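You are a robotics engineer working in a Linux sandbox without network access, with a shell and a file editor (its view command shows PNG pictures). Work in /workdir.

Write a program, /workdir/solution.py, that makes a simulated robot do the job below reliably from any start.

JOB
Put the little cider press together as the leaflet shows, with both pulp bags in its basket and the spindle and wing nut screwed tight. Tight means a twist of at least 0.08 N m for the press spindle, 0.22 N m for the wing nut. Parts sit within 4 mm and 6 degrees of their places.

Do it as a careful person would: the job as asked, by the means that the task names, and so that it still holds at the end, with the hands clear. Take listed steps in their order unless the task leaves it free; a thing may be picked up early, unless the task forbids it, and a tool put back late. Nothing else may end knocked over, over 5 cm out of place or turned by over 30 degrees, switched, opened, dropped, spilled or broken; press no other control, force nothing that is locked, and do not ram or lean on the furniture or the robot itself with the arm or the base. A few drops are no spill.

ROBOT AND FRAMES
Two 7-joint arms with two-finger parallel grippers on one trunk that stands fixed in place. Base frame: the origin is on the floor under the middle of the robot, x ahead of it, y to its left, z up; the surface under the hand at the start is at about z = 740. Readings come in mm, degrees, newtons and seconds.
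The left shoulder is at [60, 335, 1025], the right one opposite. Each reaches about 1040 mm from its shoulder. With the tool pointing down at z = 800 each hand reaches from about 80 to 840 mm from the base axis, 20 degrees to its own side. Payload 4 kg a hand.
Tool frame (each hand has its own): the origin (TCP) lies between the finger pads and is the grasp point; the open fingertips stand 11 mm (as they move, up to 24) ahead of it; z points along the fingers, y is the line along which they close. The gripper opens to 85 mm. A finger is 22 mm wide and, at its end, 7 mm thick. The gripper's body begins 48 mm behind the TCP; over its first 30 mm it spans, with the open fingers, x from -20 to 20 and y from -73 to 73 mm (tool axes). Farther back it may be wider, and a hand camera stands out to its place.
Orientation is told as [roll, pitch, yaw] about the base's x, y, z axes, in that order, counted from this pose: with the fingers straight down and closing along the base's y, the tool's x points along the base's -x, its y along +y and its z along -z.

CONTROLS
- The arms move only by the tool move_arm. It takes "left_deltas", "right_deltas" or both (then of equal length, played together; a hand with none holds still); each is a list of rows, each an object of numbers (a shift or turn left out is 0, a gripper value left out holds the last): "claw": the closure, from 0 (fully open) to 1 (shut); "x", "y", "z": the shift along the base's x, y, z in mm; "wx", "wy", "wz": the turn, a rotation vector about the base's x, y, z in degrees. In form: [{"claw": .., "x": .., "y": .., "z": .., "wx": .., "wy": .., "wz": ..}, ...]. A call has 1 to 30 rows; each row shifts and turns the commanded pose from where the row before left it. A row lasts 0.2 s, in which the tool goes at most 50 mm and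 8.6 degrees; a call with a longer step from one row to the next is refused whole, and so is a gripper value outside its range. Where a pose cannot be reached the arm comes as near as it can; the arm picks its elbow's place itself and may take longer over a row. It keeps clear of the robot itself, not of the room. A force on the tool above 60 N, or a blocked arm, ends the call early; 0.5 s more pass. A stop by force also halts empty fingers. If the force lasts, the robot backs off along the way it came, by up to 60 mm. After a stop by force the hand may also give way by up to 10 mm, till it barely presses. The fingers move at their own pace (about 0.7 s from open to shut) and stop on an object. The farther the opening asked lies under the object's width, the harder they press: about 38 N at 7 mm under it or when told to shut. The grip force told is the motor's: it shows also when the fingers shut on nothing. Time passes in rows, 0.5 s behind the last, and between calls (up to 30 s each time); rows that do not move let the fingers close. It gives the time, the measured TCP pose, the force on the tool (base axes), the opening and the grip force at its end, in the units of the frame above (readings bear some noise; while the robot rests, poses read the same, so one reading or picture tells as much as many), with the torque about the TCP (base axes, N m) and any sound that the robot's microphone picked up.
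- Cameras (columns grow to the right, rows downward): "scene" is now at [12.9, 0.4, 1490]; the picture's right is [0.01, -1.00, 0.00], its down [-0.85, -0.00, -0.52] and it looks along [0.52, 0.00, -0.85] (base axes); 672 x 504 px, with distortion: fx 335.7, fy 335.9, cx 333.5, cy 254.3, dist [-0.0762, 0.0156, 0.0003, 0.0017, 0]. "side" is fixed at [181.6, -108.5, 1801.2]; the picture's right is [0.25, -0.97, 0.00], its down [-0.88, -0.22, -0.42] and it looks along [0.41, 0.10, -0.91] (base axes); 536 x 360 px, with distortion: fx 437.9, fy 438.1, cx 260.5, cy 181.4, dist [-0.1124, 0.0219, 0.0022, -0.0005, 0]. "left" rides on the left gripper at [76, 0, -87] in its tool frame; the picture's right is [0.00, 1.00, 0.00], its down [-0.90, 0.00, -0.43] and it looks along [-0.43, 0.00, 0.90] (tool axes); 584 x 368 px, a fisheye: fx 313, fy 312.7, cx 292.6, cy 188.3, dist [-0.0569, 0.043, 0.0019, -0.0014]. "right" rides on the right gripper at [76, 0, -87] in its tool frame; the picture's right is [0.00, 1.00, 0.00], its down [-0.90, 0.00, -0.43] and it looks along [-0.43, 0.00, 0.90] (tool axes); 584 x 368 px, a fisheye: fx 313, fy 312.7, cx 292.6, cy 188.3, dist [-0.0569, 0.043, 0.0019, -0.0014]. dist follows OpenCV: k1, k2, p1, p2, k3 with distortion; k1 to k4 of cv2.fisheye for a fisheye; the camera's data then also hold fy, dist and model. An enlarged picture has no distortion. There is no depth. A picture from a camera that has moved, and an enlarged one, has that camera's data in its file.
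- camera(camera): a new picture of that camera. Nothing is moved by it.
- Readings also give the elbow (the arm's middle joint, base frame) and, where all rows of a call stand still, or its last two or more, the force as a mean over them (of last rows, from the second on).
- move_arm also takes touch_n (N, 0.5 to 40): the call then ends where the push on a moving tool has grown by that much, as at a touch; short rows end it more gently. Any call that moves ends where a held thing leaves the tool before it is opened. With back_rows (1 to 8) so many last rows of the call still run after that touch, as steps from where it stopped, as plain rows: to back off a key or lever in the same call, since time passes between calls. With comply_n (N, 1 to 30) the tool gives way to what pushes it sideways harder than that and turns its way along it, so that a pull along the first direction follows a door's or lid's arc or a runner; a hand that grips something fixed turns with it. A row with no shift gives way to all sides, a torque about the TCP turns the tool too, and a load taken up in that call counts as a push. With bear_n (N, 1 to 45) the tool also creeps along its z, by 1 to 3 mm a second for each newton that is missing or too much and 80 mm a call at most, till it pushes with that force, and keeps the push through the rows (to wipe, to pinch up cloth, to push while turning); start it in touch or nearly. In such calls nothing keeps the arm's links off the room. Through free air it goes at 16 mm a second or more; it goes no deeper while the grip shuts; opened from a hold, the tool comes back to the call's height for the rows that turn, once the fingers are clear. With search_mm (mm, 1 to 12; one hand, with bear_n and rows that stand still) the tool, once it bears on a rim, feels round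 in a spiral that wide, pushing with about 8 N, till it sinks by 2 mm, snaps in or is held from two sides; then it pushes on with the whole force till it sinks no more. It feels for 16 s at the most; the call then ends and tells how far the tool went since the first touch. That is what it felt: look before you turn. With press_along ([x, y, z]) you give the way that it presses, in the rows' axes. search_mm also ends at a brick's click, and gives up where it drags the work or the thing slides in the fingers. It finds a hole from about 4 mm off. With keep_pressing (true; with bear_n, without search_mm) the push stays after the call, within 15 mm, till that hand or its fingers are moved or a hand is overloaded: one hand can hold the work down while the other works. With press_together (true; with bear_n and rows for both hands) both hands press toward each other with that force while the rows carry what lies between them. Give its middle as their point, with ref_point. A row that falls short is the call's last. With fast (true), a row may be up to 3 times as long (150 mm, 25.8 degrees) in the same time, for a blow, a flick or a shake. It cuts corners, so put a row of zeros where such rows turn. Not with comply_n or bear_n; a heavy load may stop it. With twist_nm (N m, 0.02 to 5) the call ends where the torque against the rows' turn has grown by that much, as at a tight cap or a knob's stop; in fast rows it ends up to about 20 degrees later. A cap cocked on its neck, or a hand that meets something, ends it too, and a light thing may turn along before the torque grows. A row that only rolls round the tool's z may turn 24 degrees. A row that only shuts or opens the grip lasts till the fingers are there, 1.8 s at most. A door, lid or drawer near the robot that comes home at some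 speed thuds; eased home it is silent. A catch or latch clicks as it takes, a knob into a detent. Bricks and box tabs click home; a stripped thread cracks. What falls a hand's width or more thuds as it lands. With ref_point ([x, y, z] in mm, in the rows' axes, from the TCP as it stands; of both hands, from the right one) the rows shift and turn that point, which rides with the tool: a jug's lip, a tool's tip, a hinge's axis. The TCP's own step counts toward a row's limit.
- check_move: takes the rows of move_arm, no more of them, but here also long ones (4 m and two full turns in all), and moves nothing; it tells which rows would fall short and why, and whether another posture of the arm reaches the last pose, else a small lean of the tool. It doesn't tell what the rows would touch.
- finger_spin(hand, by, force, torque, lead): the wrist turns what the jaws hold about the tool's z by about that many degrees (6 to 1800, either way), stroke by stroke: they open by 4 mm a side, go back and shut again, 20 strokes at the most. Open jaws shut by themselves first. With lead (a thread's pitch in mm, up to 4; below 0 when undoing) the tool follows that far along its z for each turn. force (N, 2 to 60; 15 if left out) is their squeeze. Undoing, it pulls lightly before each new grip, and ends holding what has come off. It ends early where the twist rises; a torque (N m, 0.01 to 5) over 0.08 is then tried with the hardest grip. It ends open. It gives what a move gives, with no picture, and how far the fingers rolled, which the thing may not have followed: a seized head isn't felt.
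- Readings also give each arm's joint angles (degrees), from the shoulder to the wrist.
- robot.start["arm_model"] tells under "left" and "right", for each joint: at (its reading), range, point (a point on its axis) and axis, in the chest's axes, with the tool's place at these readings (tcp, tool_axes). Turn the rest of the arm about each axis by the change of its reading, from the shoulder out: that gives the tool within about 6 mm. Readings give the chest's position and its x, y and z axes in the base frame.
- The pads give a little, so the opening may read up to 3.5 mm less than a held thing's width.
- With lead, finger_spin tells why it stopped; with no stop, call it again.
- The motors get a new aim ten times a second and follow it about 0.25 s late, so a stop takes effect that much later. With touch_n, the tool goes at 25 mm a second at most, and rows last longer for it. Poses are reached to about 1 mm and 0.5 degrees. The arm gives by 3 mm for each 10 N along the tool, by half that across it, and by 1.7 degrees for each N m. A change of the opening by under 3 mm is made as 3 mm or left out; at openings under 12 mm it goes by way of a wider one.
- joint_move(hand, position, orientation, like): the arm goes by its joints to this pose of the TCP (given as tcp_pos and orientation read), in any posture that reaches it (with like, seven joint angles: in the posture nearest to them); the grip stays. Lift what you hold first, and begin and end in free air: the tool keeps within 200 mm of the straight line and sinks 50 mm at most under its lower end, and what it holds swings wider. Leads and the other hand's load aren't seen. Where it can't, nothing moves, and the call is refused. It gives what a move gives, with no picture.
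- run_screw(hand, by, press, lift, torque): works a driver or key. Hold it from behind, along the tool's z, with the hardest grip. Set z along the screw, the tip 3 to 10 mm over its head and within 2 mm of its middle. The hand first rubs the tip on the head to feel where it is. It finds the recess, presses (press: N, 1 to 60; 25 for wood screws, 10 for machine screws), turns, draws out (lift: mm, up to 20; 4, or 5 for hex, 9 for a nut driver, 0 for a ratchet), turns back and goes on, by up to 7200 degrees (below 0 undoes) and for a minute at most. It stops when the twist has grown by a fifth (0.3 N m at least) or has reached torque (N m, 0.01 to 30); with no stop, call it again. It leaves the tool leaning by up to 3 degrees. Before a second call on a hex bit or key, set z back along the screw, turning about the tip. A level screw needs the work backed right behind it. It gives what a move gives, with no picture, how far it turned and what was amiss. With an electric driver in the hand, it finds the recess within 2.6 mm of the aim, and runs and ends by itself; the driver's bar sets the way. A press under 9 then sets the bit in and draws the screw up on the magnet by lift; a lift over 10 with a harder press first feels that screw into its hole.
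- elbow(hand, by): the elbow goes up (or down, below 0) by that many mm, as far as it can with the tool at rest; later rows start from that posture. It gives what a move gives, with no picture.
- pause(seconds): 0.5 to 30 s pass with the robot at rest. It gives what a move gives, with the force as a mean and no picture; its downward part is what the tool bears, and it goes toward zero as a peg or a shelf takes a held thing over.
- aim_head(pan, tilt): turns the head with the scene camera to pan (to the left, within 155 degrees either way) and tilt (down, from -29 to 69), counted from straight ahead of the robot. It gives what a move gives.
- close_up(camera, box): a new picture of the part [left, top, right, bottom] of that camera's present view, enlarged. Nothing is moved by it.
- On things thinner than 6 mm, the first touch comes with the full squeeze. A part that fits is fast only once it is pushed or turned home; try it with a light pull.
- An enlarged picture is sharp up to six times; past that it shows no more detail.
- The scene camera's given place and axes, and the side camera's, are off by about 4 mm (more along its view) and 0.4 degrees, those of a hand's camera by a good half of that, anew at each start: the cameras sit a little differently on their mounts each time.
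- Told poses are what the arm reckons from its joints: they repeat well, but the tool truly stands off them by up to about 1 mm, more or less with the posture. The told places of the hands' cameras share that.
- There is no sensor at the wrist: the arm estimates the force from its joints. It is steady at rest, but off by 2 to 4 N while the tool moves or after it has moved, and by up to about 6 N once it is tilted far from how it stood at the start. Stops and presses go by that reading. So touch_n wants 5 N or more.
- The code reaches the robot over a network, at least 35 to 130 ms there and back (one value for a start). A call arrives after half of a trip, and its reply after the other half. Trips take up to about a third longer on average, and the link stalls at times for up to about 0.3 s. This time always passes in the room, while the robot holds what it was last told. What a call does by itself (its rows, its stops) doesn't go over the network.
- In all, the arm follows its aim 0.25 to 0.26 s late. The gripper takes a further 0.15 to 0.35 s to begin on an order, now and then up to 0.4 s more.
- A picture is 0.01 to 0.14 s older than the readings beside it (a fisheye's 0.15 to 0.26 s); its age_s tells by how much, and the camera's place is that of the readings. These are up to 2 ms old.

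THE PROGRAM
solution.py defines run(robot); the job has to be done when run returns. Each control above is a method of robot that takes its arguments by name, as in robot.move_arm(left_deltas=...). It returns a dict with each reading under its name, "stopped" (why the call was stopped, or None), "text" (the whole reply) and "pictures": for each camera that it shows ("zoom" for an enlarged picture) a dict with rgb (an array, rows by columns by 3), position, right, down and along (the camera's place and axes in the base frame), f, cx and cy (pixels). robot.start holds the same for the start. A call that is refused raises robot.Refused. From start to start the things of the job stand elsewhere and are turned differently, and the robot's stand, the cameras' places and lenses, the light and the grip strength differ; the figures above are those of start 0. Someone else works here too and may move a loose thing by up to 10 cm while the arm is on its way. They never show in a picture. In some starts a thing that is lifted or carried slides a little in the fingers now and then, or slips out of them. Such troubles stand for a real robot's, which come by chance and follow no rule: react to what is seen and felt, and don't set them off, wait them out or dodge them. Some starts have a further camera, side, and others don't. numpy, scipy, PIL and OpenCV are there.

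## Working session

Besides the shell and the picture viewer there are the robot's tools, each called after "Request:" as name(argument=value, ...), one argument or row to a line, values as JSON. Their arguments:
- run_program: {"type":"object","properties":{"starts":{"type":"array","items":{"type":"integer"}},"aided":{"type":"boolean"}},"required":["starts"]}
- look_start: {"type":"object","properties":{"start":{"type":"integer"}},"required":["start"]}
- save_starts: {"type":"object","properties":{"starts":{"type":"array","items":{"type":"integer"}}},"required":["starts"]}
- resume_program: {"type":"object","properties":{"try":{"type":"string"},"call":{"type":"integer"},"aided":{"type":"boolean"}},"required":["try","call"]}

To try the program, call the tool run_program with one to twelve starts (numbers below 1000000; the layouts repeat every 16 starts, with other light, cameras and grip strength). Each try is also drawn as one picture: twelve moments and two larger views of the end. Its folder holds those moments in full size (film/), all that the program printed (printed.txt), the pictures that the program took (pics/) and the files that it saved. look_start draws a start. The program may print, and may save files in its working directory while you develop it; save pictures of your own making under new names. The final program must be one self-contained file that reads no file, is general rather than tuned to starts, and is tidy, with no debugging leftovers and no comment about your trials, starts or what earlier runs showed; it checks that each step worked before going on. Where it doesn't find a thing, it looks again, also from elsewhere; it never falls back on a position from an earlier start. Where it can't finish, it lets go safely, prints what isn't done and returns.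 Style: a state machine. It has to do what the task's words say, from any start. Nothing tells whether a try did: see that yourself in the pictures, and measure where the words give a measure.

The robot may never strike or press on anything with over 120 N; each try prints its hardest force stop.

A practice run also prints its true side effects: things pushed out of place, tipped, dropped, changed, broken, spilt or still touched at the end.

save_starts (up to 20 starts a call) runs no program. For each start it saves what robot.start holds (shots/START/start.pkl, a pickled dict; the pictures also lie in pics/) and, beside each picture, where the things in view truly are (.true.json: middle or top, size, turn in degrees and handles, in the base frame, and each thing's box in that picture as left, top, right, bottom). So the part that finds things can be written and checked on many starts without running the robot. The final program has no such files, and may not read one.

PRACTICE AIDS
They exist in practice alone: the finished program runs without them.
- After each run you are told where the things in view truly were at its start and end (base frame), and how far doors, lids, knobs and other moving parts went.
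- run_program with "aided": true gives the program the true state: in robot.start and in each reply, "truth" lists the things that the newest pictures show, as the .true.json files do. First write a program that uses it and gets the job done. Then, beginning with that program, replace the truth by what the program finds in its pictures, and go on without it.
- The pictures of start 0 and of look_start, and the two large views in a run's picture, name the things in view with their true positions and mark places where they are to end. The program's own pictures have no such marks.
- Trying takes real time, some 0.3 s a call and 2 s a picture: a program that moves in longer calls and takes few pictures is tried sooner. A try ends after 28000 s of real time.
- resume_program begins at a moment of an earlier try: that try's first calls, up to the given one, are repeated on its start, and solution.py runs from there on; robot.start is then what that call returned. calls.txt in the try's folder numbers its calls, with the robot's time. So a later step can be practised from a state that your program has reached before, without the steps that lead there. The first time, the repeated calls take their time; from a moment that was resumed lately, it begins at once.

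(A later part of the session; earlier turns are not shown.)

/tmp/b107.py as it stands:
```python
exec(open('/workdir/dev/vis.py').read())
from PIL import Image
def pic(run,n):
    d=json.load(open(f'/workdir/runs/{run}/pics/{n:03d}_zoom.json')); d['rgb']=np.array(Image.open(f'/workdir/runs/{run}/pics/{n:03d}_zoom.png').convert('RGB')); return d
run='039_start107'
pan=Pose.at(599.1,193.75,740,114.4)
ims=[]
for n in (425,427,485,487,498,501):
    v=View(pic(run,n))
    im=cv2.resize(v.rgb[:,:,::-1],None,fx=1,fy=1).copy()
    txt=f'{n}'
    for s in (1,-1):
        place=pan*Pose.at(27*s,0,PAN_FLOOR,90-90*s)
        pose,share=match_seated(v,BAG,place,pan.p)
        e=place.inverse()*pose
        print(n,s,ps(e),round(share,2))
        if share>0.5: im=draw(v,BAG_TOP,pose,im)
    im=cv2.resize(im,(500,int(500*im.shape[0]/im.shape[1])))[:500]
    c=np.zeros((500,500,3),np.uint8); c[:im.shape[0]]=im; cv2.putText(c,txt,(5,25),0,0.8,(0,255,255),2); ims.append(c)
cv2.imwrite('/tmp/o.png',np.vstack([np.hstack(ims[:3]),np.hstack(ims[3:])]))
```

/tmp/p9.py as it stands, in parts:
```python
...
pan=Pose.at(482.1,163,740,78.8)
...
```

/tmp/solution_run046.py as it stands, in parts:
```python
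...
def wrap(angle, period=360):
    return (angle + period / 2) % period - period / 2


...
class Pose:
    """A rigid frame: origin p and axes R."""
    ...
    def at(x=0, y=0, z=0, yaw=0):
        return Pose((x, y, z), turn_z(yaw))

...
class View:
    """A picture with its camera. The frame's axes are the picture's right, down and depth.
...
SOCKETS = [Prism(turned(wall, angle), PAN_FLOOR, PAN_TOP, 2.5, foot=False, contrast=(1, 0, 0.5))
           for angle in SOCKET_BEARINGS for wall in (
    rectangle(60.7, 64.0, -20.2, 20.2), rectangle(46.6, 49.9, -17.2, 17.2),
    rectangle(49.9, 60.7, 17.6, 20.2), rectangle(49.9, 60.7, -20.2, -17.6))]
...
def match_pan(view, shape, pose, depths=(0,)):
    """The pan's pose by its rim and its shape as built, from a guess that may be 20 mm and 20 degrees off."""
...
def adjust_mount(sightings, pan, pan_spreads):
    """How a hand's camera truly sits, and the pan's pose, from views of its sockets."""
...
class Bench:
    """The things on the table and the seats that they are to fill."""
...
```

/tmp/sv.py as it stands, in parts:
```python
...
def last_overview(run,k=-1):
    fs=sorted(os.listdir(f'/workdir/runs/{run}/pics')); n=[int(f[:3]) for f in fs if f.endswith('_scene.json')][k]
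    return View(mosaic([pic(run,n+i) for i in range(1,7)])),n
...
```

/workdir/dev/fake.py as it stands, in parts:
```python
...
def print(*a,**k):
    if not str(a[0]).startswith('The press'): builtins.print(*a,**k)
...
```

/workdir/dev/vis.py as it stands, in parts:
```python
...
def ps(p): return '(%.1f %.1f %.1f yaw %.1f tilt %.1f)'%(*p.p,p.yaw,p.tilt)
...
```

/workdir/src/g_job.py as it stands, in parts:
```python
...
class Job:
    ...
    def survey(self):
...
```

```bash
cd /workdir; cat src/f_bench.py; sed -n 110,140p dev/wrap.py; cat /tmp/p9.py; ls; ls tries 2>/dev/null | tail -20
```

```text
# ---------------------------------------------------------------- what stands on the table

LOOSE_KINDS = (BAG, HOOP, BOARD, BLOCK, NUT, WASHER, STAVE)
PARKED_HAND = Kind("parked hand", [Prism(circle(115, 12), 0, 700)], None, 0)
NEAR = 12.0
TRAVEL_HEIGHTS = (135, 175, 220, 265)


class Bench:
    """The things on the table and the seats that they are to fill."""

    def __init__(self):
        self.level = 740.0
        self.steps = leaflet_steps()
        self.things, self.shunned, self.upset = [], [], set()
        self.area = np.zeros((0, 2))
        self.pan = self.overview = None

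    def of(self, kind):
        return [thing for thing in self.things if thing.kind is kind]

    def on(self, carrier):
        return [thing for thing in self.things if thing.carrier is carrier]

    def standing(self, but=None):
        """All things that no hand holds."""
        return [thing for thing in self.things if thing is not but and not isinstance(thing.carrier, Arm)]

    def screens(self, but=None):
        """The bodies that may hide a thing; the parts in the pan belong to its shape."""
        return [thing.body for thing in self.standing(but)
                if thing is not self.pan and not (but is self.pan and thing.carrier is but)]

    def press(self):
        """The shape of the pan with the parts in it."""
        shape = SOCKETS + RIM * bool(self.on(self.pan))
        for part in self.on(self.pan):
            shape += [prism.placed(part.local, mute=True) for prism in part.kind.bulk if part.kind is not STAVE]
            if part.kind in (STAVE, HOOP, SPINDLE):
                shape += [prism.placed(part.local, step=3) for prism in part.kind.shape]
        return shape

    def spare(self, kind):
        return [thing for thing in self.of(kind) if not thing.seat]

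    def open_seats(self):
        """The seats that are still empty, step by step."""
        filled = [thing.seat for thing in self.things]
        steps = [[seat for seat in step if seat not in filled] for step in self.steps]
        return [step for step in steps if step]

    def seat_for(self, kind):
        return next((seat for step in self.open_seats() for seat in step if seat.kind is kind), None)

    def waiting(self):
        """The parts on the table that have yet to go into the press."""
        return [thing for thing in self.on(None) if self.seat_for(thing.kind)]

    def lacks(self, kind):
        """How many things of a kind have yet to be found."""
        return max(sum(seat.kind is kind for step in self.steps for seat in step), 1) - len(self.of(kind))

    def looks(self, kind):
        """A kind as it now looks, which for the pan and the rack depends on the parts in them."""
        if kind is PAN and self.pan and self.on(self.pan):
            basket = Prism(circle(63, 12), PAN_FLOOR, HOOP_TOP, mute=True)
            return Kind("pan", PAN.shape + [basket], red_paint, 360, PAN.bulk)
        if kind is not RACK:
            return kind
        return stocked_rack([stave.local for stave in self.on(self.of(RACK)[0])] if self.of(RACK) else RACK_SLOTS)

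    def add(self, kind, pose):
        thing = Thing(kind, pose)
        stock = {RACK: [(STAVE, slot) for slot in RACK_SLOTS], HOLDER: [(SPINDLE, IN_HOLDER)]}.get(kind, [])
        self.things += [thing] + [Thing(part, pose * place, thing) for part, place in stock]
        self.pan = thing if kind is PAN else self.pan
        return thing

    def discover(self, search, kind):
        """Looks for the things of a kind that have yet to be found. Gives whether one was."""
        lacking = self.lacks(kind)
        for _ in range(lacking if kind is not STAVE or self.of(RACK) else 0):
            shunned = [point for sort, point in self.shunned if sort is kind]
            rests = [kind.rest] + kind.falls * (kind in self.upset)
            found, score = search.find(self.looks(kind), rests=rests, shunned=shunned)
            if score < SURE:
                break
            thing = self.add(kind, found.pose)
            search.take(thing, *self.on(thing))
        return self.lacks(kind) < lacking

    def follow(self, search, thing):
        """Looks whether the pan, the rack or the holder has been moved."""
        looks, pose = self.looks(thing.kind), thing.pose
        found, score = search.find(looks, near=pose(looks.middle), yaws=[pose.yaw])
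        if score < SURE or norm(found.pose.p - pose.p) > 10:
            found, score = best([(found, score), search.find(looks, yaws=pose.yaw + np.arange(-36, 37, 12))])
            if score >= SURE and norm(found.pose.p - pose.p) > 10:
                thing.put(Pose.at(*found.pose.p, pose.yaw + wrap(found.pose.yaw - pose.yaw, looks.period)))

    def survey(self, view):
        """Brings all places up to date from a picture of the whole table."""
        self.overview = view
        self.things = [thing for thing in self.things if thing.carrier or thing.kind not in LOOSE_KINDS]
        search = Search(view, self.level)
        for kind in (PAN, RACK, BAG, LEAFLET, HOLDER) + LOOSE_KINDS[1:]:
            for thing in self.of(kind) if kind not in LOOSE_KINDS else ():
                if kind is PAN or self.on(thing):
                    self.follow(search, thing)
                search.take(thing, *self.on(thing))
            if kind is not LEAFLET:
                self.discover(search, kind)
            elif self.lacks(kind) and (pose := search.leaflet()):
                search.take(self.add(kind, pose))
        corners = [thing.corners for thing in self.standing() if thing.kind is not LEAFLET]
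        if corners:
            outline = np.vstack([hull(np.vstack(corners)), self.area])
            front = search.table_front(np.vstack(corners)[:, 0].min())
            self.area = hull(np.vstack([outline, outline * [0, 1] + [front, 0]]).clip([front, -np.inf]))

    def room(self, arm, points, but=None):
        """How near these points of an arm come to any thing or to the other, parked hand."""
        parked = Thing(PARKED_HAND, Pose.at(arm.home.p[0], -arm.home.p[1], self.level))
        return float(gap_to(self.standing(but) + [parked], points).min())

    def headroom(self):
        """The least height for a load on its way across the table: over all loose parts, wherever they stand."""
        kinds = [HOLDER] + [seat.kind for step in self.open_seats() for seat in step]
        return min(max(kind.corners[:, 2].max() for kind in kinds) + 28, TRAVEL_HEIGHTS[0])

    def route(self, arm, goal, opening):
        """Three legs, up, across and down, each a list of stances with the room around the hand there."""
        before, after = arm.outline(arm.opening), arm.outline(opening)
        outlines = (before, np.vstack([before, after]), after)
        to_table = arm.load and goal.pose(after)[:, 2].min() < self.level + self.headroom()
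        heights = (self.headroom(), *TRAVEL_HEIGHTS) if to_table else TRAVEL_HEIGHTS
        for least, height in itertools.product((NEAR, 2.5), heights):
            tops = [end.shifted(UP * max(self.level + height - end.pose(outlines[1])[:, 2].min(), 0))
                    for end in (arm.goal, goal)]
            legs = [[arm.eased(stance) for stance in [a] + a.steps(b, 28, 7.5)]
                    for a, b in itertools.pairwise([arm.goal, *tops, goal])]
            if all(arm.reaches(stance) for leg in legs for stance in leg):
                up, across, down = ([(stance, self.room(arm, stance.pose(outline))) for stance in leg]
                                    for leg, outline in zip(legs, outlines))
                if min(room for _, room in across) >= least and min(room for _, room in down) > 0:
                    return up, across, down
        return None

    def free_poses(self, part, allowed):
        """Poses in which a part could be set down on the allowed spots of the table, the best first."""
        kind = part.kind
        grid = [vec(*p, self.level) for p in np.mgrid[260:900:20, -500:500:20].reshape(2, -1).T]
        spots = np.array([spot for spot in grid if inset(self.area, spot) > 25 and allowed(spot)])
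        if not len(spots):
            return []
        foot = skin([Prism(hull(kind.corners - kind.middle), 4, 24)], 12)
        radius = np.linalg.norm(foot[:, :2], axis=1).max()
        costs = 100 * self.overview.clutter(spots, radius + 10) + np.linalg.norm(spots - part.middle, axis=1) / 40
        for sort, point in self.shunned:
            costs += 50 * (sort is None) * (np.linalg.norm(spots - point, axis=1) < 2 * radius)
        poses = []
        for yaw in ALL_ROUND:
            points = spots[:, None] + Pose.at(yaw=yaw)(foot)
            gaps = gap_to(self.standing(part), points.reshape(-1, 3)).reshape(points.shape[:2])
            gaps = np.minimum(gaps, inset(self.area, points) - 8).min(1).clip(None, 45)
            poses += [(cost - gap, Pose.at(*spot, yaw) * Pose(-flat(kind.middle)))
                      for spot, cost, gap in zip(spots, costs, gaps) if gap > 8]
        return [pose for _, pose in sorted(poses, key=lambda pair: pair[0])]


# ---------------------------------------------------------------- choosing a grip

@dataclass
class Plan:
    """An arm takes a part with the tool at a pose in the part's frame.

    With a seat, the goal is the part's pose in the pan's frame; without, it is a spot on the table. Without a grip,
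    the part is dragged there.
    """
    arm: Arm
    part: Thing
    grip: Grip
    tool: Pose
    goal: Pose = None
    seat: Seat = None
    cost: float = 0.0

    @property
    def pick(self):
        return self.arm.stance_for(self.part.pose * self.tool)

    def over(self, rise):
        """The stance in which the fingertips stand so far above the part."""
        pick = self.pick
        return self.arm.eased(pick.shifted(UP * (rise + self.part.corners[:, 2].max() - pick.p[2] + 22)))


def strain(arm, stance, roll=175):
    """Grows as a stance nears the arm's limits."""
    return abs(arm.roll(stance) - roll) / 120 + max(arm.stretch(stance) - 690, 0) / 15


def grasps(bench, arm, part, grips, lean, ignored=None):
    """The ways in which an arm can take a part; with lean, the hand may lean to reach it."""
    for grip in grips:
        if bool(grip.pitch) != part.toppled:
            continue
        stance = exact = arm.stance_for(part.pose * grip.tool)
        if lean and not grip.pitch:
            stance = arm.eased(exact, spare=9)
            fingers = hand_skin(round(grip.width))
            stance = stance.shifted(UP * (exact.pose(fingers)[:, 2].min() - stance.pose(fingers)[:, 2].min()))
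        plan = Plan(arm, part, grip, part.pose.inverse() * stance.pose)
        if norm(stance.lean) > (55 if grip.pitch else 28) or not arm.reaches(stance, 6):
            continue
        if not (lean or arm.reaches(stance.shifted(UP * part.kind.lift))):
            continue
        hand = stance.pose(hand_skin(round(grip.opening)))
        room = bench.room(arm, hand, ignored or part)
        if room > (0.5 if part.carrier else 3) and gap_to([part], hand).min() > grip.gap / 4:
            sideways = abs(stance.lean @ stance.pose.R[:, 0])
            slant = abs(norm(stance.lean) - 40 * part.toppled)
            plan.cost = strain(arm, stance) + max(18 - room, 0) / 3 + slant / 8 + sideways / 3 + 8 / grip.gap
            yield plan


def direct_plan(bench, arm, parts, seat, ignored=None):
    """The best way for an arm to take one of the parts straight to the seat, if there is one."""
    kind, pan, plans = seat.kind, bench.pan.pose, []
    neighbours = [thing.local.p for thing in bench.on(bench.pan) if kind is STAVE]
    roll = 175 + 100 * arm.side * (kind is NUT)
    for part in parts:
        for plan, yaw in itertools.product(grasps(bench, arm, part, kind.grips, False, ignored), kind.turns):
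            goal = seat.pose * Pose.at(yaw=yaw)
            tool = goal.shifted(UP * seat.release) * plan.tool
            put = arm.stance_for(pan * tool)
            if arm.reaches(put, 6) and arm.reaches(put.shifted(UP * min(seat.hover - seat.release, 40))):
                blind = sum(norm(flat(p - (tool * CAMERA).p)) < 55 for p in neighbours)
                cost = plan.cost + strain(arm, put, roll) + abs(put.yaw - plan.pick.yaw) / 200 + 3 * blind
                plans.append((Plan(arm, part, plan.grip, plan.tool, goal, seat, cost), put))
    for plan, put in sorted(plans, key=lambda pair: pair[0].cost):
        if bench.room(arm, put.shifted(UP * 3).pose(hand_skin(round(plan.grip.opening))), ignored or plan.part) > 0.3:
            return plan
    return None


def relay_plan(bench, arms, builder, parts, seat, allowed=lambda spot: True):
    """A way to set one of the parts down on an allowed spot where the builder can take it to the seat, if any."""
    kind = seat.kind

    @functools.cache
    def goals(arm, part):
        return bench.free_poses(part, lambda spot: arm.spans(spot) and builder.spans(spot) and allowed(spot))

    @functools.cache
    def onward(part, goal):
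        return direct_plan(bench, builder, [Thing(kind, goal)], seat, part)

    def choices(plan):
        arm, part, hand = plan.arm, plan.part, hand_skin(round(plan.grip.opening))
        puts = ((goal, arm.stance_for(goal * plan.tool)) for goal in goals(arm, part))
        puts = (pair for pair in puts if arm.reaches(pair[1], 15) and not arm.cramped(pair[1].shifted(UP * 50)))
        for goal, put in itertools.islice(puts, 200):
            room = bench.room(arm, put.pose(hand), part)
            if room > 6 and onward(part, goal):
                cost = strain(arm, put) + max(18 - room, 0) / 3 + abs(put.yaw - plan.pick.yaw) / 200
                yield replace(plan, goal=goal, cost=cost + onward(part, goal).cost)

    plans = [plan for arm in arms for part in parts
             for plan in grasps(bench, arm, part, kind.spare_grips + kind.grips, True)]
    for plan in sorted(plans, key=lambda plan: plan.cost)[:12]:
        if found := list(itertools.islice(choices(plan), 12)):
            return min(found, key=lambda choice: choice.cost)
    return None


def righting_plan(bench, arms, builder, parts, seat):
    """A way to stand a toppled part on its other end, if there is one."""
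    toppled = [part for part in parts if part.toppled]
    for part in toppled:
        part.put(part.pose.turned_about(part.middle, part.pose.R[:, 0] * 180))
    return relay_plan(bench, arms, builder, toppled, seat)


def fetching_plan(bench, arms, builder, parts, seat):
    """A way to take one of the parts to the seat or toward it, if there is one."""
    return (direct_plan(bench, builder, parts, seat) or relay_plan(bench, arms, builder, parts, seat)
            or righting_plan(bench, arms, builder, parts, seat))


def drags(bench, arms, part, shift):
    """The ways in which shut fingers can bear on a part's middle and draw it along by a shift."""
    for arm, yaw, tilt in itertools.product(arms, ALL_ROUND, (0, 15, -15)):
        tool = Stance(part.middle + UP * fingertip(0), yaw).pose.turned_about(part.middle, heading(yaw + 90) * tilt)
        start = arm.eased(arm.stance_for(tool), spare=15)
        stances = start.steps(start.shifted(shift), 30, 8) + [start]
        if norm(start.lean) < 25 and all(arm.reaches(stance, 6) for stance in stances):
            room = bench.room(arm, np.vstack([stance.pose(hand_skin(0)) for stance in stances]), part)
            if room > 3:
                cost = strain(arm, start) + max(18 - room, 0) / 3 + norm(start.lean) / 8
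                yield Plan(arm, part, None, part.pose.inverse() * start.pose, part.pose.shifted(shift), cost=cost)


def dragging_plan(bench, arms, builder, part, seat):
    """A way to draw a low part out from among its neighbours to where a hand can take it, if there is one."""
    pose, others = part.pose, bench.standing(part)
    if part.carrier or part.kind is HOOP or part.corners[:, 2].max() > bench.level + 45:
        return None
    outline = skin([Prism(hull(part.corners), bench.level + 4, bench.level + 25)], 7)

    def contacts(shift):
        return (gap_to(others, outline + shift) < 1.5).sum()

    shifts = [heading(angle) * length for angle in range(0, 360, 15) for length in (40, 70, 110, 160)]
    shifts = [shift for shift in shifts if inset(bench.area, outline + shift).min() > 5
              and all(contacts(shift * share) <= contacts(0) for share in np.linspace(0, 1, 9))]
    for shift in sorted(shifts, key=lambda shift: norm(shift) / 5 - gap_to(others, outline + shift).min())[:20]:
        part.put(pose.shifted(shift))
        takeable = fetching_plan(bench, arms, builder, [part], seat)
        part.put(pose)
        if takeable and (plans := list(drags(bench, arms, part, shift))):
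            return min(plans, key=lambda plan: plan.cost)
    return None


def clearing_plan(bench, builder, helper):
    """A way to move a part out of the strip of table that both arms reach, if there is one."""
    parts = [part for part in bench.waiting() if helper.spans(part.middle, -40)]
    for part in sorted(parts, key=lambda part: max(norm(part.middle - arm.shoulder) for arm in (builder, helper))):
        if plan := relay_plan(bench, [builder], builder, [part], bench.seat_for(part.kind),
                              lambda spot: not helper.spans(spot, -90)):
            return plan
    return None
                _n['tr']=_n.get('tr',0)+(st is State.RECOVER)
                if _n['tr']>MAXTR: return State.END
                if st.name==STOP_AT[0] and STOP_AT[1](self): return State.END
                r=f(self)
                if st is State.CALIBRATE: print('      level %.1f pan %s shift %s mounts %s'%(self.bench.level,ps(self.bench.pan.pose),rnd(self.scene_shift),[rnd(a.mount,2) for a in self.arms]))
                return r
            return w
        setattr(Job,st.name.lower(),make(st,getattr(Job,st.name.lower())))
    lo=Job.lower
    def lower(self,force):
        r=lo(self,force); print('      lower',r,rnd(self.offset())); return r
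    Job.lower=lower
MAXTR=99; LIMIT_S=5400; STOP_AT=(None,None); RESUME=None
def run(robot):
    instrument()
    if RESUME:
        st=dict(robot.start); st.update(robot.pause(seconds=0.5)); pics={}
        for c in ('left','right'): pics.update(robot.camera(camera=c)['pictures'])
        st['pictures']=pics; _n['calls']=RESUME[0]+3
        class RB:
            start=st; Refused=robot.Refused
            def __getattr__(s,n): return getattr(robot,n)
        fresh=Job(RB()); state,job=_load(_b64.b64decode(RESUME[1]),fresh.link)
        for o,f in [(job,fresh),(job.bench,fresh.bench)]+list(zip(job.arms,fresh.arms)):
            for k,v in f.__dict__.items(): o.__dict__.setdefault(k,v)
        if state is not State.SURVEY: job.bench.overview=job.overview()
        job.run(state)
    else: job=Job(robot); job.run()
    print('pan',job.bench.pan and ps(job.bench.pan.pose),'calls',_n['calls'],'t',job.link.readings['t'],'real %.0f'%(_time.time()-_n['t0']))
__name__='x'
exec(open('/tmp/sv.py').read())
run='046_start138'
pan=Pose.at(482.1,163,740,78.8)
fs=sorted(f for f in os.listdir(f'/workdir/runs/{run}/pics') if f.endswith('_zoom.json'))
sc=[int(f[:3]) for f in sorted(os.listdir(f'/workdir/runs/{run}/pics')) if f.endswith('_scene.json')]; print(sc)
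ims=[]
for f in fs:
    n=int(f[:3])
    if not sc[4]+6<n<sc[6]: continue
    v=View(pic(run,n))
    if v.eye[2]>1400 or norm(flat(v.eye-pan.p))>250: continue
    im=v.rgb[:,:,::-1].copy(); out=[]
    for s in (1,-1):
        place=pan*Pose.at(27*s,0,PAN_FLOOR,90-90*s)
        pose,share=match_seated(v,BAG,place,pan.p); e=place.inverse()*pose
        out.append('%s %.2f'%(ps(e),share))
        if share>0.5: im=draw(v,BAG_TOP,pose,im)
    print(n,rnd(v.eye-pan.p,0),out)
    im=cv2.resize(im,(380,int(380*im.shape[0]/im.shape[1])))[:380]
    c=np.zeros((380,380,3),np.uint8); c[:im.shape[0]]=im; cv2.putText(c,str(n),(5,25),0,0.8,(0,255,255),2); ims.append(c)
while len(ims)%5: ims.append(ims[0]*0)
cv2.imwrite('/tmp/o.png',np.vstack([np.hstack(ims[i:i+5]) for i in range(0,len(ims),5)]))
dev
mont.py
pics
runs
shots
show_truth.py
solution.py
src
start0
```

```bash
cd /workdir; sed -n 405,440p runs/046_start138/calls.txt | cut -c1-200; cat runs/046_start138/printed.txt; cat /tmp/sv.py; cat /tmp/ed.py; ls runs/046_start138/pics | head -40; cat dev/judge.py; head -5 /tmp/r046.txt
```

```text
405 775.4 s move_arm
406 776.4 s move_arm
407 777.3 s move_arm
408 781.5 s move_arm
409 782.5 s move_arm
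410 783.4 s move_arm
411 784.4 s move_arm
412 785.4 s move_arm
413 786.3 s move_arm
414 787.6 s move_arm
415 790.6 s move_arm
416 791.6 s move_arm
417 791.6 s close_up
418 795.1 s move_arm
419 795.1 s close_up
420 796.5 s move_arm
421 797.4 s move_arm
422 801.0 s move_arm
423 802.0 s move_arm
424 803.0 s move_arm
425 803.9 s move_arm
426 804.9 s move_arm
427 807.0 s move_arm
428 809.4 s move_arm
429 810.8 s move_arm
430 813.9 s move_arm
431 814.9 s move_arm
432 815.0 s close_up
433 816.1 s move_arm
434 816.1 s close_up
435 817.3 s move_arm
436 820.8 s move_arm
437 821.8 s move_arm
438 822.8 s move_arm
439 823.8 s move_arm
440 824.7 s move_arm
The press is put together.
exec(open('/tmp/b107.py').read().split("run='039")[0])
import os
def last_overview(run,k=-1):
    fs=sorted(os.listdir(f'/workdir/runs/{run}/pics')); n=[int(f[:3]) for f in fs if f.endswith('_scene.json')][k]
    return View(mosaic([pic(run,n+i) for i in range(1,7)])),n
if __name__=='__main__':
    ims=[]
    for run in ('043_start120','043_start121'):
        v,n=last_overview(run); print(run,n,v.size)
        ims.append(ortho(v,Pose.at(600,0,0,-90),740,560,1.35,1.1,0)[330:1200])
    cv2.imwrite('/tmp/o.png',np.vstack(ims))
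import os; os.chdir('/workdir')
def sub(f,a,b,n=1):
    s=open(f).read(); assert s.count(a)>=1,(f,a); open(f,'w').write(s.replace(a,b) if n==0 else s.replace(a,b,n))
def between(f,a,b,new):
    s=open(f).read(); i=s.index(a); j=s.index(b,i) if b else len(s); open(f,'w').write(s[:i]+new+s[j:])
A,B,C,D,E,F,G=['src/'+n+'.py' for n in ('a_geom','b_vision','c_parts','d_arm','e_search','f_bench','g_job')]; W='dev/wrap.py'
000_left.json
000_left.png
000_right.json
000_right.png
000_scene.json
000_scene.png
000_side.json
000_side.png
005_scene.json
005_scene.png
006_zoom.json
006_zoom.png
007_zoom.json
007_zoom.png
008_zoom.json
008_zoom.png
009_zoom.json
009_zoom.png
010_zoom.json
010_zoom.png
011_zoom.json
011_zoom.png
014_zoom.json
014_zoom.png
017_zoom.json
017_zoom.png
021_zoom.json
021_zoom.png
025_zoom.json
025_zoom.png
028_zoom.json
028_zoom.png
043_zoom.json
043_zoom.png
045_zoom.json
045_zoom.png
048_zoom.json
048_zoom.png
054_zoom.json
054_zoom.png
"""Reads lines: start | pan yaw | 8 stave xy | then (kind x y yaw)*"""
import sys, numpy as np
NOM = dict(g=(27.0, 0), o=(25.0, 0), k=(0, 21.5))
for line in open(sys.argv[1]):
    if not line.strip(): continue
    s, yaw, st, parts = line.split('|')
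    yaw = float(yaw); axis = np.array(st.split(), float).reshape(-1, 2).mean(0)
    c, n = np.cos(np.radians(yaw)), np.sin(np.radians(yaw))
    out = []
    for p in parts.split(';'):
        k, x, y, a = p.split(); d = np.array([float(x), float(y)]) - axis
        u, v = d @ [c, n], d @ [-n, c]
        e = (abs(u) - NOM[k][0], v) if k != 'k' else (u, abs(v) - NOM[k][1])
        da = (float(a) - yaw + 90) % 180 - 90
        flag = '!!' if np.hypot(*e) > 4 or abs(da) > 6 else '?' if np.hypot(*e) > 3.2 or abs(da) > 4.5 else ''
        out.append(f"{k}({e[0]:+.1f},{e[1]:+.1f},{da:+.0f}){flag}")
    print(s, ' '.join(out))
128|-172|563 -68 507 27 488 -48 521 -73 588 -34 482 -7 548 32 582 7|g 559 -15 12;o 511 -23 -172;k 532 1 8;g 510 -24 -171;o 559 -18 8;k 538 -41 8
129|-92|563 148 462 150 494 221 536 220 565 190 463 192 491 120 533 118|g 514 142 -90;o 514 195 88;k 491 170 88;g 516 194 87;o 511 146 -94;k 535 168 88
130|83|594 86 621 52 662 47 695 73 599 127 632 153 674 148 700 115|g 649 125 84;o 651 123 83;k 669 97 84;g 642 76 -98;o 645 76 -97;k 626 102 83
131|165|542 57 443 82 490 144 506 35 552 98 454 123 465 46 531 134|g 474 96 165;o 474 96 165;k 492 67 -15;g 523 85 -15;o 522 83 -15;k 504 109 -15
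132|-175|567 137 466 128 535 164 570 95 501 59 493 160 469 86 543 63|g 546 112 3;o 495 110 -175;k 520 91 -175;g 493 109 -174;o 544 115 5;k 516 133 5
```

```bash
cd /workdir; grep -n "def match_seated" -A22 src/e_search.py; grep -n "def adjust_mount" -A32 src/*.py | cut -d- -f3- | head -50; grep -n "def match_pan" -A14 src/*.py | cut -d- -f3-; grep -n "BAG_FLAT\|brushed\|square_bag\|SQUARE_BAG" -r src dev | cut -c1-160
```

```text
186:def match_seated(view, kind, place, axis):
187-    """A part's pose in or near its place, where it may have slid round the press's axis or, failing that, aside."""
188-    shape, give = (BAG_TOP, 3) if kind is BAG else (kind.shape, 1)
189-    spreads = (give, give, 1, 0.5, 0.5, 2 * give * bool(kind.period))
190-
191-    def attempt(angle, shift):
192-        guess = place.turned_about(axis, UP * angle).shifted(shift)
193-        pose, share = fit(view, shape, guess, spreads, (2 + give, 1.5, 0.8), swell=0.4)
194-        return pose, share - 0.05 * bool(angle) - 0.1 * any(shift)
195-
196-    angles = (0, -4, 4, -8, 8, -12, 12, -17, 17, -22, 22) if kind in (BAG, BOARD, BLOCK, NUT) else (0,)
197-    found = best(attempt(angle, np.zeros(3)) for angle in angles)
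198-    if found[1] < 0.75 and kind is NUT:
199-        found = best([found] + [attempt(angle, np.zeros(3)) for angle in range(-90, 90, 5)])
200-    if found[1] < 0.65 and kind in (BOARD, BLOCK):
201-        shifts = np.vstack([around(np.zeros(3), radius)[:8] for radius in (5, 10)])
202-        found = best([found] + [attempt(angle, shift) for angle in (0, -8, 8) for shift in shifts])
203-    return found
204-
205-
206-def face_spout(views, pose):
207-    """The pan's pose, turned by whole sockets so that its spout lies where the views show red."""
208-    def redness(guess):
src/e_search.py:217:def adjust_mount(sightings, pan, pan_spreads):
    """How a hand's camera truly sits, and the pan's pose, from views of its sockets."""
    edges = [Edges(view, SOCKETS, pose, 0.8) for view, pose in sightings]
    spreads = np.r_[2.5, 2.5, 6, 0.25, 0.25, 0.25, pan_spreads]

    def misses(step):
        return np.concatenate([e.misses(pan.nudged(step[6:]), e.view.told.nudged(step[:6])) * e.weights for e in edges])

    step = solve(misses, spreads, 5.0)
    if np.median(np.abs(misses(step))) > 0.8:
        raise Trouble("the views of the pan do not agree")
    return step[:6], pan.nudged(step[6:])
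src/e_search.py:152:def match_pan(view, shape, pose, depths=(0,)):
    """The pan's pose by its rim and its shape as built, from a guess that may be 20 mm and 20 degrees off."""
    rim = RIM + [replace(prism, mute=True) for prism in shape]
    rough = fit(view, rim, pose, (20, 20, 0, 0, 0, 0), (22, 14, 8, 5))[0]
    spreads = (6, 6, 8 * (len(depths) > 1), 0, 0, 8)
    fits = []
    for start, yaw, depth in itertools.product((rough, pose), (0, -9, 9, -18, 18), depths):
        guess = start.shifted(depth * unit(view.eye - start.p)) * Pose.at(yaw=yaw)
        fits.append(fit(view, shape, guess, spreads))
        if fits[-1][1] > 0.85:
            break
    return best(fits)


def match_load(view, kind, hold, pushed):
src/g_job.py:26:    SQUARE_BAG = "pushes the bag straight"
src/g_job.py:47:        self.brushed = []
src/g_job.py:541:                return State.SQUARE_BAG if part.kind is BAG else State.CHOOSE
src/g_job.py:543:        if self.brushed:
src/g_job.py:544:            other = self.brushed.pop()
src/g_job.py:550:    def square_bag(self):
src/g_job.py:560:        start = error((BAG_FLAT, 35 * end, 0))[0] - 2.5
src/g_job.py:571:        arm.feel(arm.goal.shifted(place.R[:, 0] * (BAG_FLAT + 2 + self.corrections - start)), force=8, pace=1.5)
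src/g_job.py:574:        self.brushed = [other for other in self.bench.of(BAG) if other.seat and other is not bag]
src/g_job.py:580:        self.pan_is_sure, self.brushed = False, []
src/c_parts.py:10:BAG_FLAT, BAG_HEIGHT = -17.5, 104.0
```

```bash
cd /workdir; cat > /tmp/m138.py <<'EOF'
__name__='x'
exec(open('/tmp/sv.py').read())
run='046_start138'
g=Pose.at(482.1,163,740,78.8)
vs=[View(pic(run,n)) for n in (14,17,21,25,28)]
v,n=last_overview(run,0)
b=Bench(); b.survey(v); print(ps(b.pan.pose))
s=[]
for v in vs:
    pose,share=match_pan(v,SOCKETS,b.pan.pose,(0,8,-8)); print(ps(pose),share); s.append((v,pose))
mid=np.mean([p.p for _,p in s],0)
guess=Pose.at(*mid[:2],740,s[0][1].yaw)
s=[(v,p*Pose.at(yaw=45*round(wrap(guess.yaw-p.yaw)/45))) for v,p in s]
m,p=adjust_mount(s,guess,(20,20,0,0,0,10)); print(list(np.round(m,3)),ps(p))
EOF
timeout 200 python3 /tmp/m138.py; timeout 200 python3 /tmp/p9.py; cat /tmp/b107.py | head -20
```

```text
[0, 5, 301, 337, 387, 519, 606, 663, 723, 887]
409 [9.0, 40.0, 350.0] ['(0.9 -3.1 -0.1 yaw 2.1 tilt 0.1) 0.37', '(-2.7 6.4 -1.1 yaw 18.3 tilt 0.1) 0.31']
411 [11.0, 40.0, 365.0] ['(0.4 -3.4 -0.1 yaw 2.0 tilt 0.2) 0.28', '(-1.4 -3.9 0.1 yaw -4.0 tilt 0.1) 0.25']
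412 [11.0, 40.0, 365.0] ['(-0.3 2.1 0.1 yaw 3.8 tilt 0.1) 0.38', '(-1.2 -0.1 0.2 yaw 10.1 tilt 0.1) 0.29']
428 [13.0, 56.0, 334.0] ['(-2.7 2.7 -0.5 yaw 6.4 tilt 0.1) 0.48', '(-0.6 -0.0 -0.9 yaw 2.8 tilt 0.4) 0.64']
430 [106.0, -48.0, 323.0] ['(-2.9 12.5 0.3 yaw 23.5 tilt 0.2) 0.33', '(-2.6 1.9 0.5 yaw -0.0 tilt 0.9) 0.65']
447 [22.0, 106.0, 350.0] ['(0.8 -6.7 0.2 yaw -20.1 tilt 0.1) 0.38', '(0.2 1.4 0.1 yaw -5.1 tilt 0.0) 0.18']
449 [24.0, 106.0, 365.0] ['(-0.2 0.7 0.3 yaw -1.4 tilt 0.3) 0.33', '(-2.7 -1.2 -0.2 yaw 0.0 tilt 0.1) 0.17']
450 [24.0, 106.0, 365.0] ['(-1.1 -5.1 0.8 yaw -11.4 tilt 0.4) 0.33', '(-1.9 -5.5 0.1 yaw -4.1 tilt 0.1) 0.15']
465 [20.0, 91.0, 335.0] ['(-0.8 -4.4 -0.2 yaw -11.1 tilt 0.3) 0.64', '(1.9 -1.5 0.1 yaw -2.6 tilt 0.1) 0.56']
467 [117.0, 5.0, 320.0] ['(0.3 -1.0 -0.4 yaw -2.1 tilt 0.7) 0.53', '(-5.0 7.0 -0.0 yaw 11.6 tilt 0.5) 0.70']
481 [115.0, 26.0, 320.0] ['(0.4 -8.3 -0.6 yaw -13.5 tilt 0.6) 0.62', '(-6.3 11.4 -0.6 yaw 17.6 tilt 0.5) 0.56']
483 [116.0, 4.0, 322.0] ['(0.5 -7.5 -0.9 yaw -12.1 tilt 0.5) 0.61', '(-3.7 6.7 -0.8 yaw 7.1 tilt 0.6) 0.49']
495 [114.0, 26.0, 315.0] ['(-0.1 -7.9 -0.4 yaw -11.8 tilt 0.3) 0.54', '(-2.0 -1.1 -0.1 yaw -0.4 tilt 0.2) 0.48']
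497 [116.0, 5.0, 324.0] ['(-0.3 -6.7 -0.8 yaw -10.3 tilt 0.5) 0.56', '(-1.9 2.9 -0.9 yaw -0.9 tilt 0.5) 0.51']
510 [116.0, 26.0, 315.0] ['(-1.4 -8.1 -0.8 yaw -11.2 tilt 0.8) 0.60', '(-1.6 11.4 -0.3 yaw 28.4 tilt 0.1) 0.51']
512 [117.0, 4.0, 324.0] ['(1.0 -7.2 -0.8 yaw -4.9 tilt 0.3) 0.73', '(-4.0 8.4 -0.8 yaw 9.2 tilt 0.7) 0.50']
514 [116.0, 6.0, 358.0] ['(-1.0 -7.2 0.1 yaw -10.7 tilt 0.1) 0.51', '(-5.0 8.4 -0.4 yaw 11.1 tilt 0.3) 0.67']
516 [105.0, -47.0, 322.0] ['(-2.3 -10.3 -0.4 yaw -15.3 tilt 0.7) 0.56', '(-2.7 1.1 0.8 yaw -2.5 tilt 0.9) 0.63']
538 [-22.0, -121.0, 296.0] ['(-0.4 -1.5 -0.1 yaw 9.9 tilt 0.2) 0.20', '(1.1 -6.1 0.2 yaw -13.5 tilt 0.1) 0.31']
540 [-24.0, -120.0, 312.0] ['(-1.5 4.0 -0.1 yaw 0.3 tilt 0.3) 0.27', '(-4.2 13.0 0.3 yaw 19.0 tilt 0.2) 0.32']
541 [-24.0, -120.0, 312.0] ['(-1.1 4.0 -0.0 yaw 0.5 tilt 0.3) 0.30', '(-0.6 1.7 -0.1 yaw 0.4 tilt 0.2) 0.38']
552 [-18.0, -105.0, 320.0] ['(0.2 1.4 0.1 yaw 1.1 tilt 0.2) 0.35', '(-2.8 12.8 0.4 yaw 19.9 tilt 0.3) 0.35']
589 [-3.0, -29.0, 296.0] ['(0.3 -2.9 0.6 yaw -1.5 tilt 0.2) 0.41', '(-4.6 -12.2 0.0 yaw -20.6 tilt 0.1) 0.35']
591 [-6.0, -28.0, 312.0] ['(-0.3 -4.3 0.4 yaw -1.6 tilt 0.2) 0.52', '(-4.4 -12.3 -0.1 yaw -21.3 tilt 0.1) 0.35']
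592 [-6.0, -28.0, 312.0] ['(-0.6 -6.5 -0.2 yaw -5.2 tilt 0.0) 0.46', '(0.8 1.1 0.5 yaw -0.6 tilt 0.1) 0.29']
603 [-6.0, -43.0, 319.0] ['(-3.1 1.7 0.0 yaw 0.8 tilt 0.2) 0.32', '(-3.9 -11.3 0.3 yaw -20.9 tilt 0.1) 0.38']
exec(open('/workdir/dev/vis.py').read())
from PIL import Image
def pic(run,n):
    d=json.load(open(f'/workdir/runs/{run}/pics/{n:03d}_zoom.json')); d['rgb']=np.array(Image.open(f'/workdir/runs/{run}/pics/{n:03d}_zoom.png').convert('RGB')); return d
run='039_start107'
pan=Pose.at(599.1,193.75,740,114.4)
ims=[]
for n in (425,427,485,487,498,501):
    v=View(pic(run,n))
    im=cv2.resize(v.rgb[:,:,::-1],None,fx=1,fy=1).copy()
    txt=f'{n}'
    for s in (1,-1):
        place=pan*Pose.at(27*s,0,PAN_FLOOR,90-90*s)
        pose,share=match_seated(v,BAG,place,pan.p)
        e=place.inverse()*pose
        print(n,s,ps(e),round(share,2))
        if share>0.5: im=draw(v,BAG_TOP,pose,im)
    im=cv2.resize(im,(500,int(500*im.shape[0]/im.shape[1])))[:500]
    c=np.zeros((500,500,3),np.uint8); c[:im.shape[0]]=im; cv2.putText(c,txt,(5,25),0,0.8,(0,255,255),2); ims.append(c)
cv2.imwrite('/tmp/o.png',np.vstack([np.hstack(ims[:3]),np.hstack(ims[3:])]))Traceback (most recent call last):
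  File "/tmp/m138.py", line 6, in <module>
    v,n=last_overview(run,0)
        ~~~~~~~~~~~~~^^^^^^^
  File "<string>", line 5, in last_overview
  File "<string>", line 4, in pic
FileNotFoundError: [Errno 2] No such file or directory: '/workdir/runs/046_start138/pics/001_zoom.json'
```

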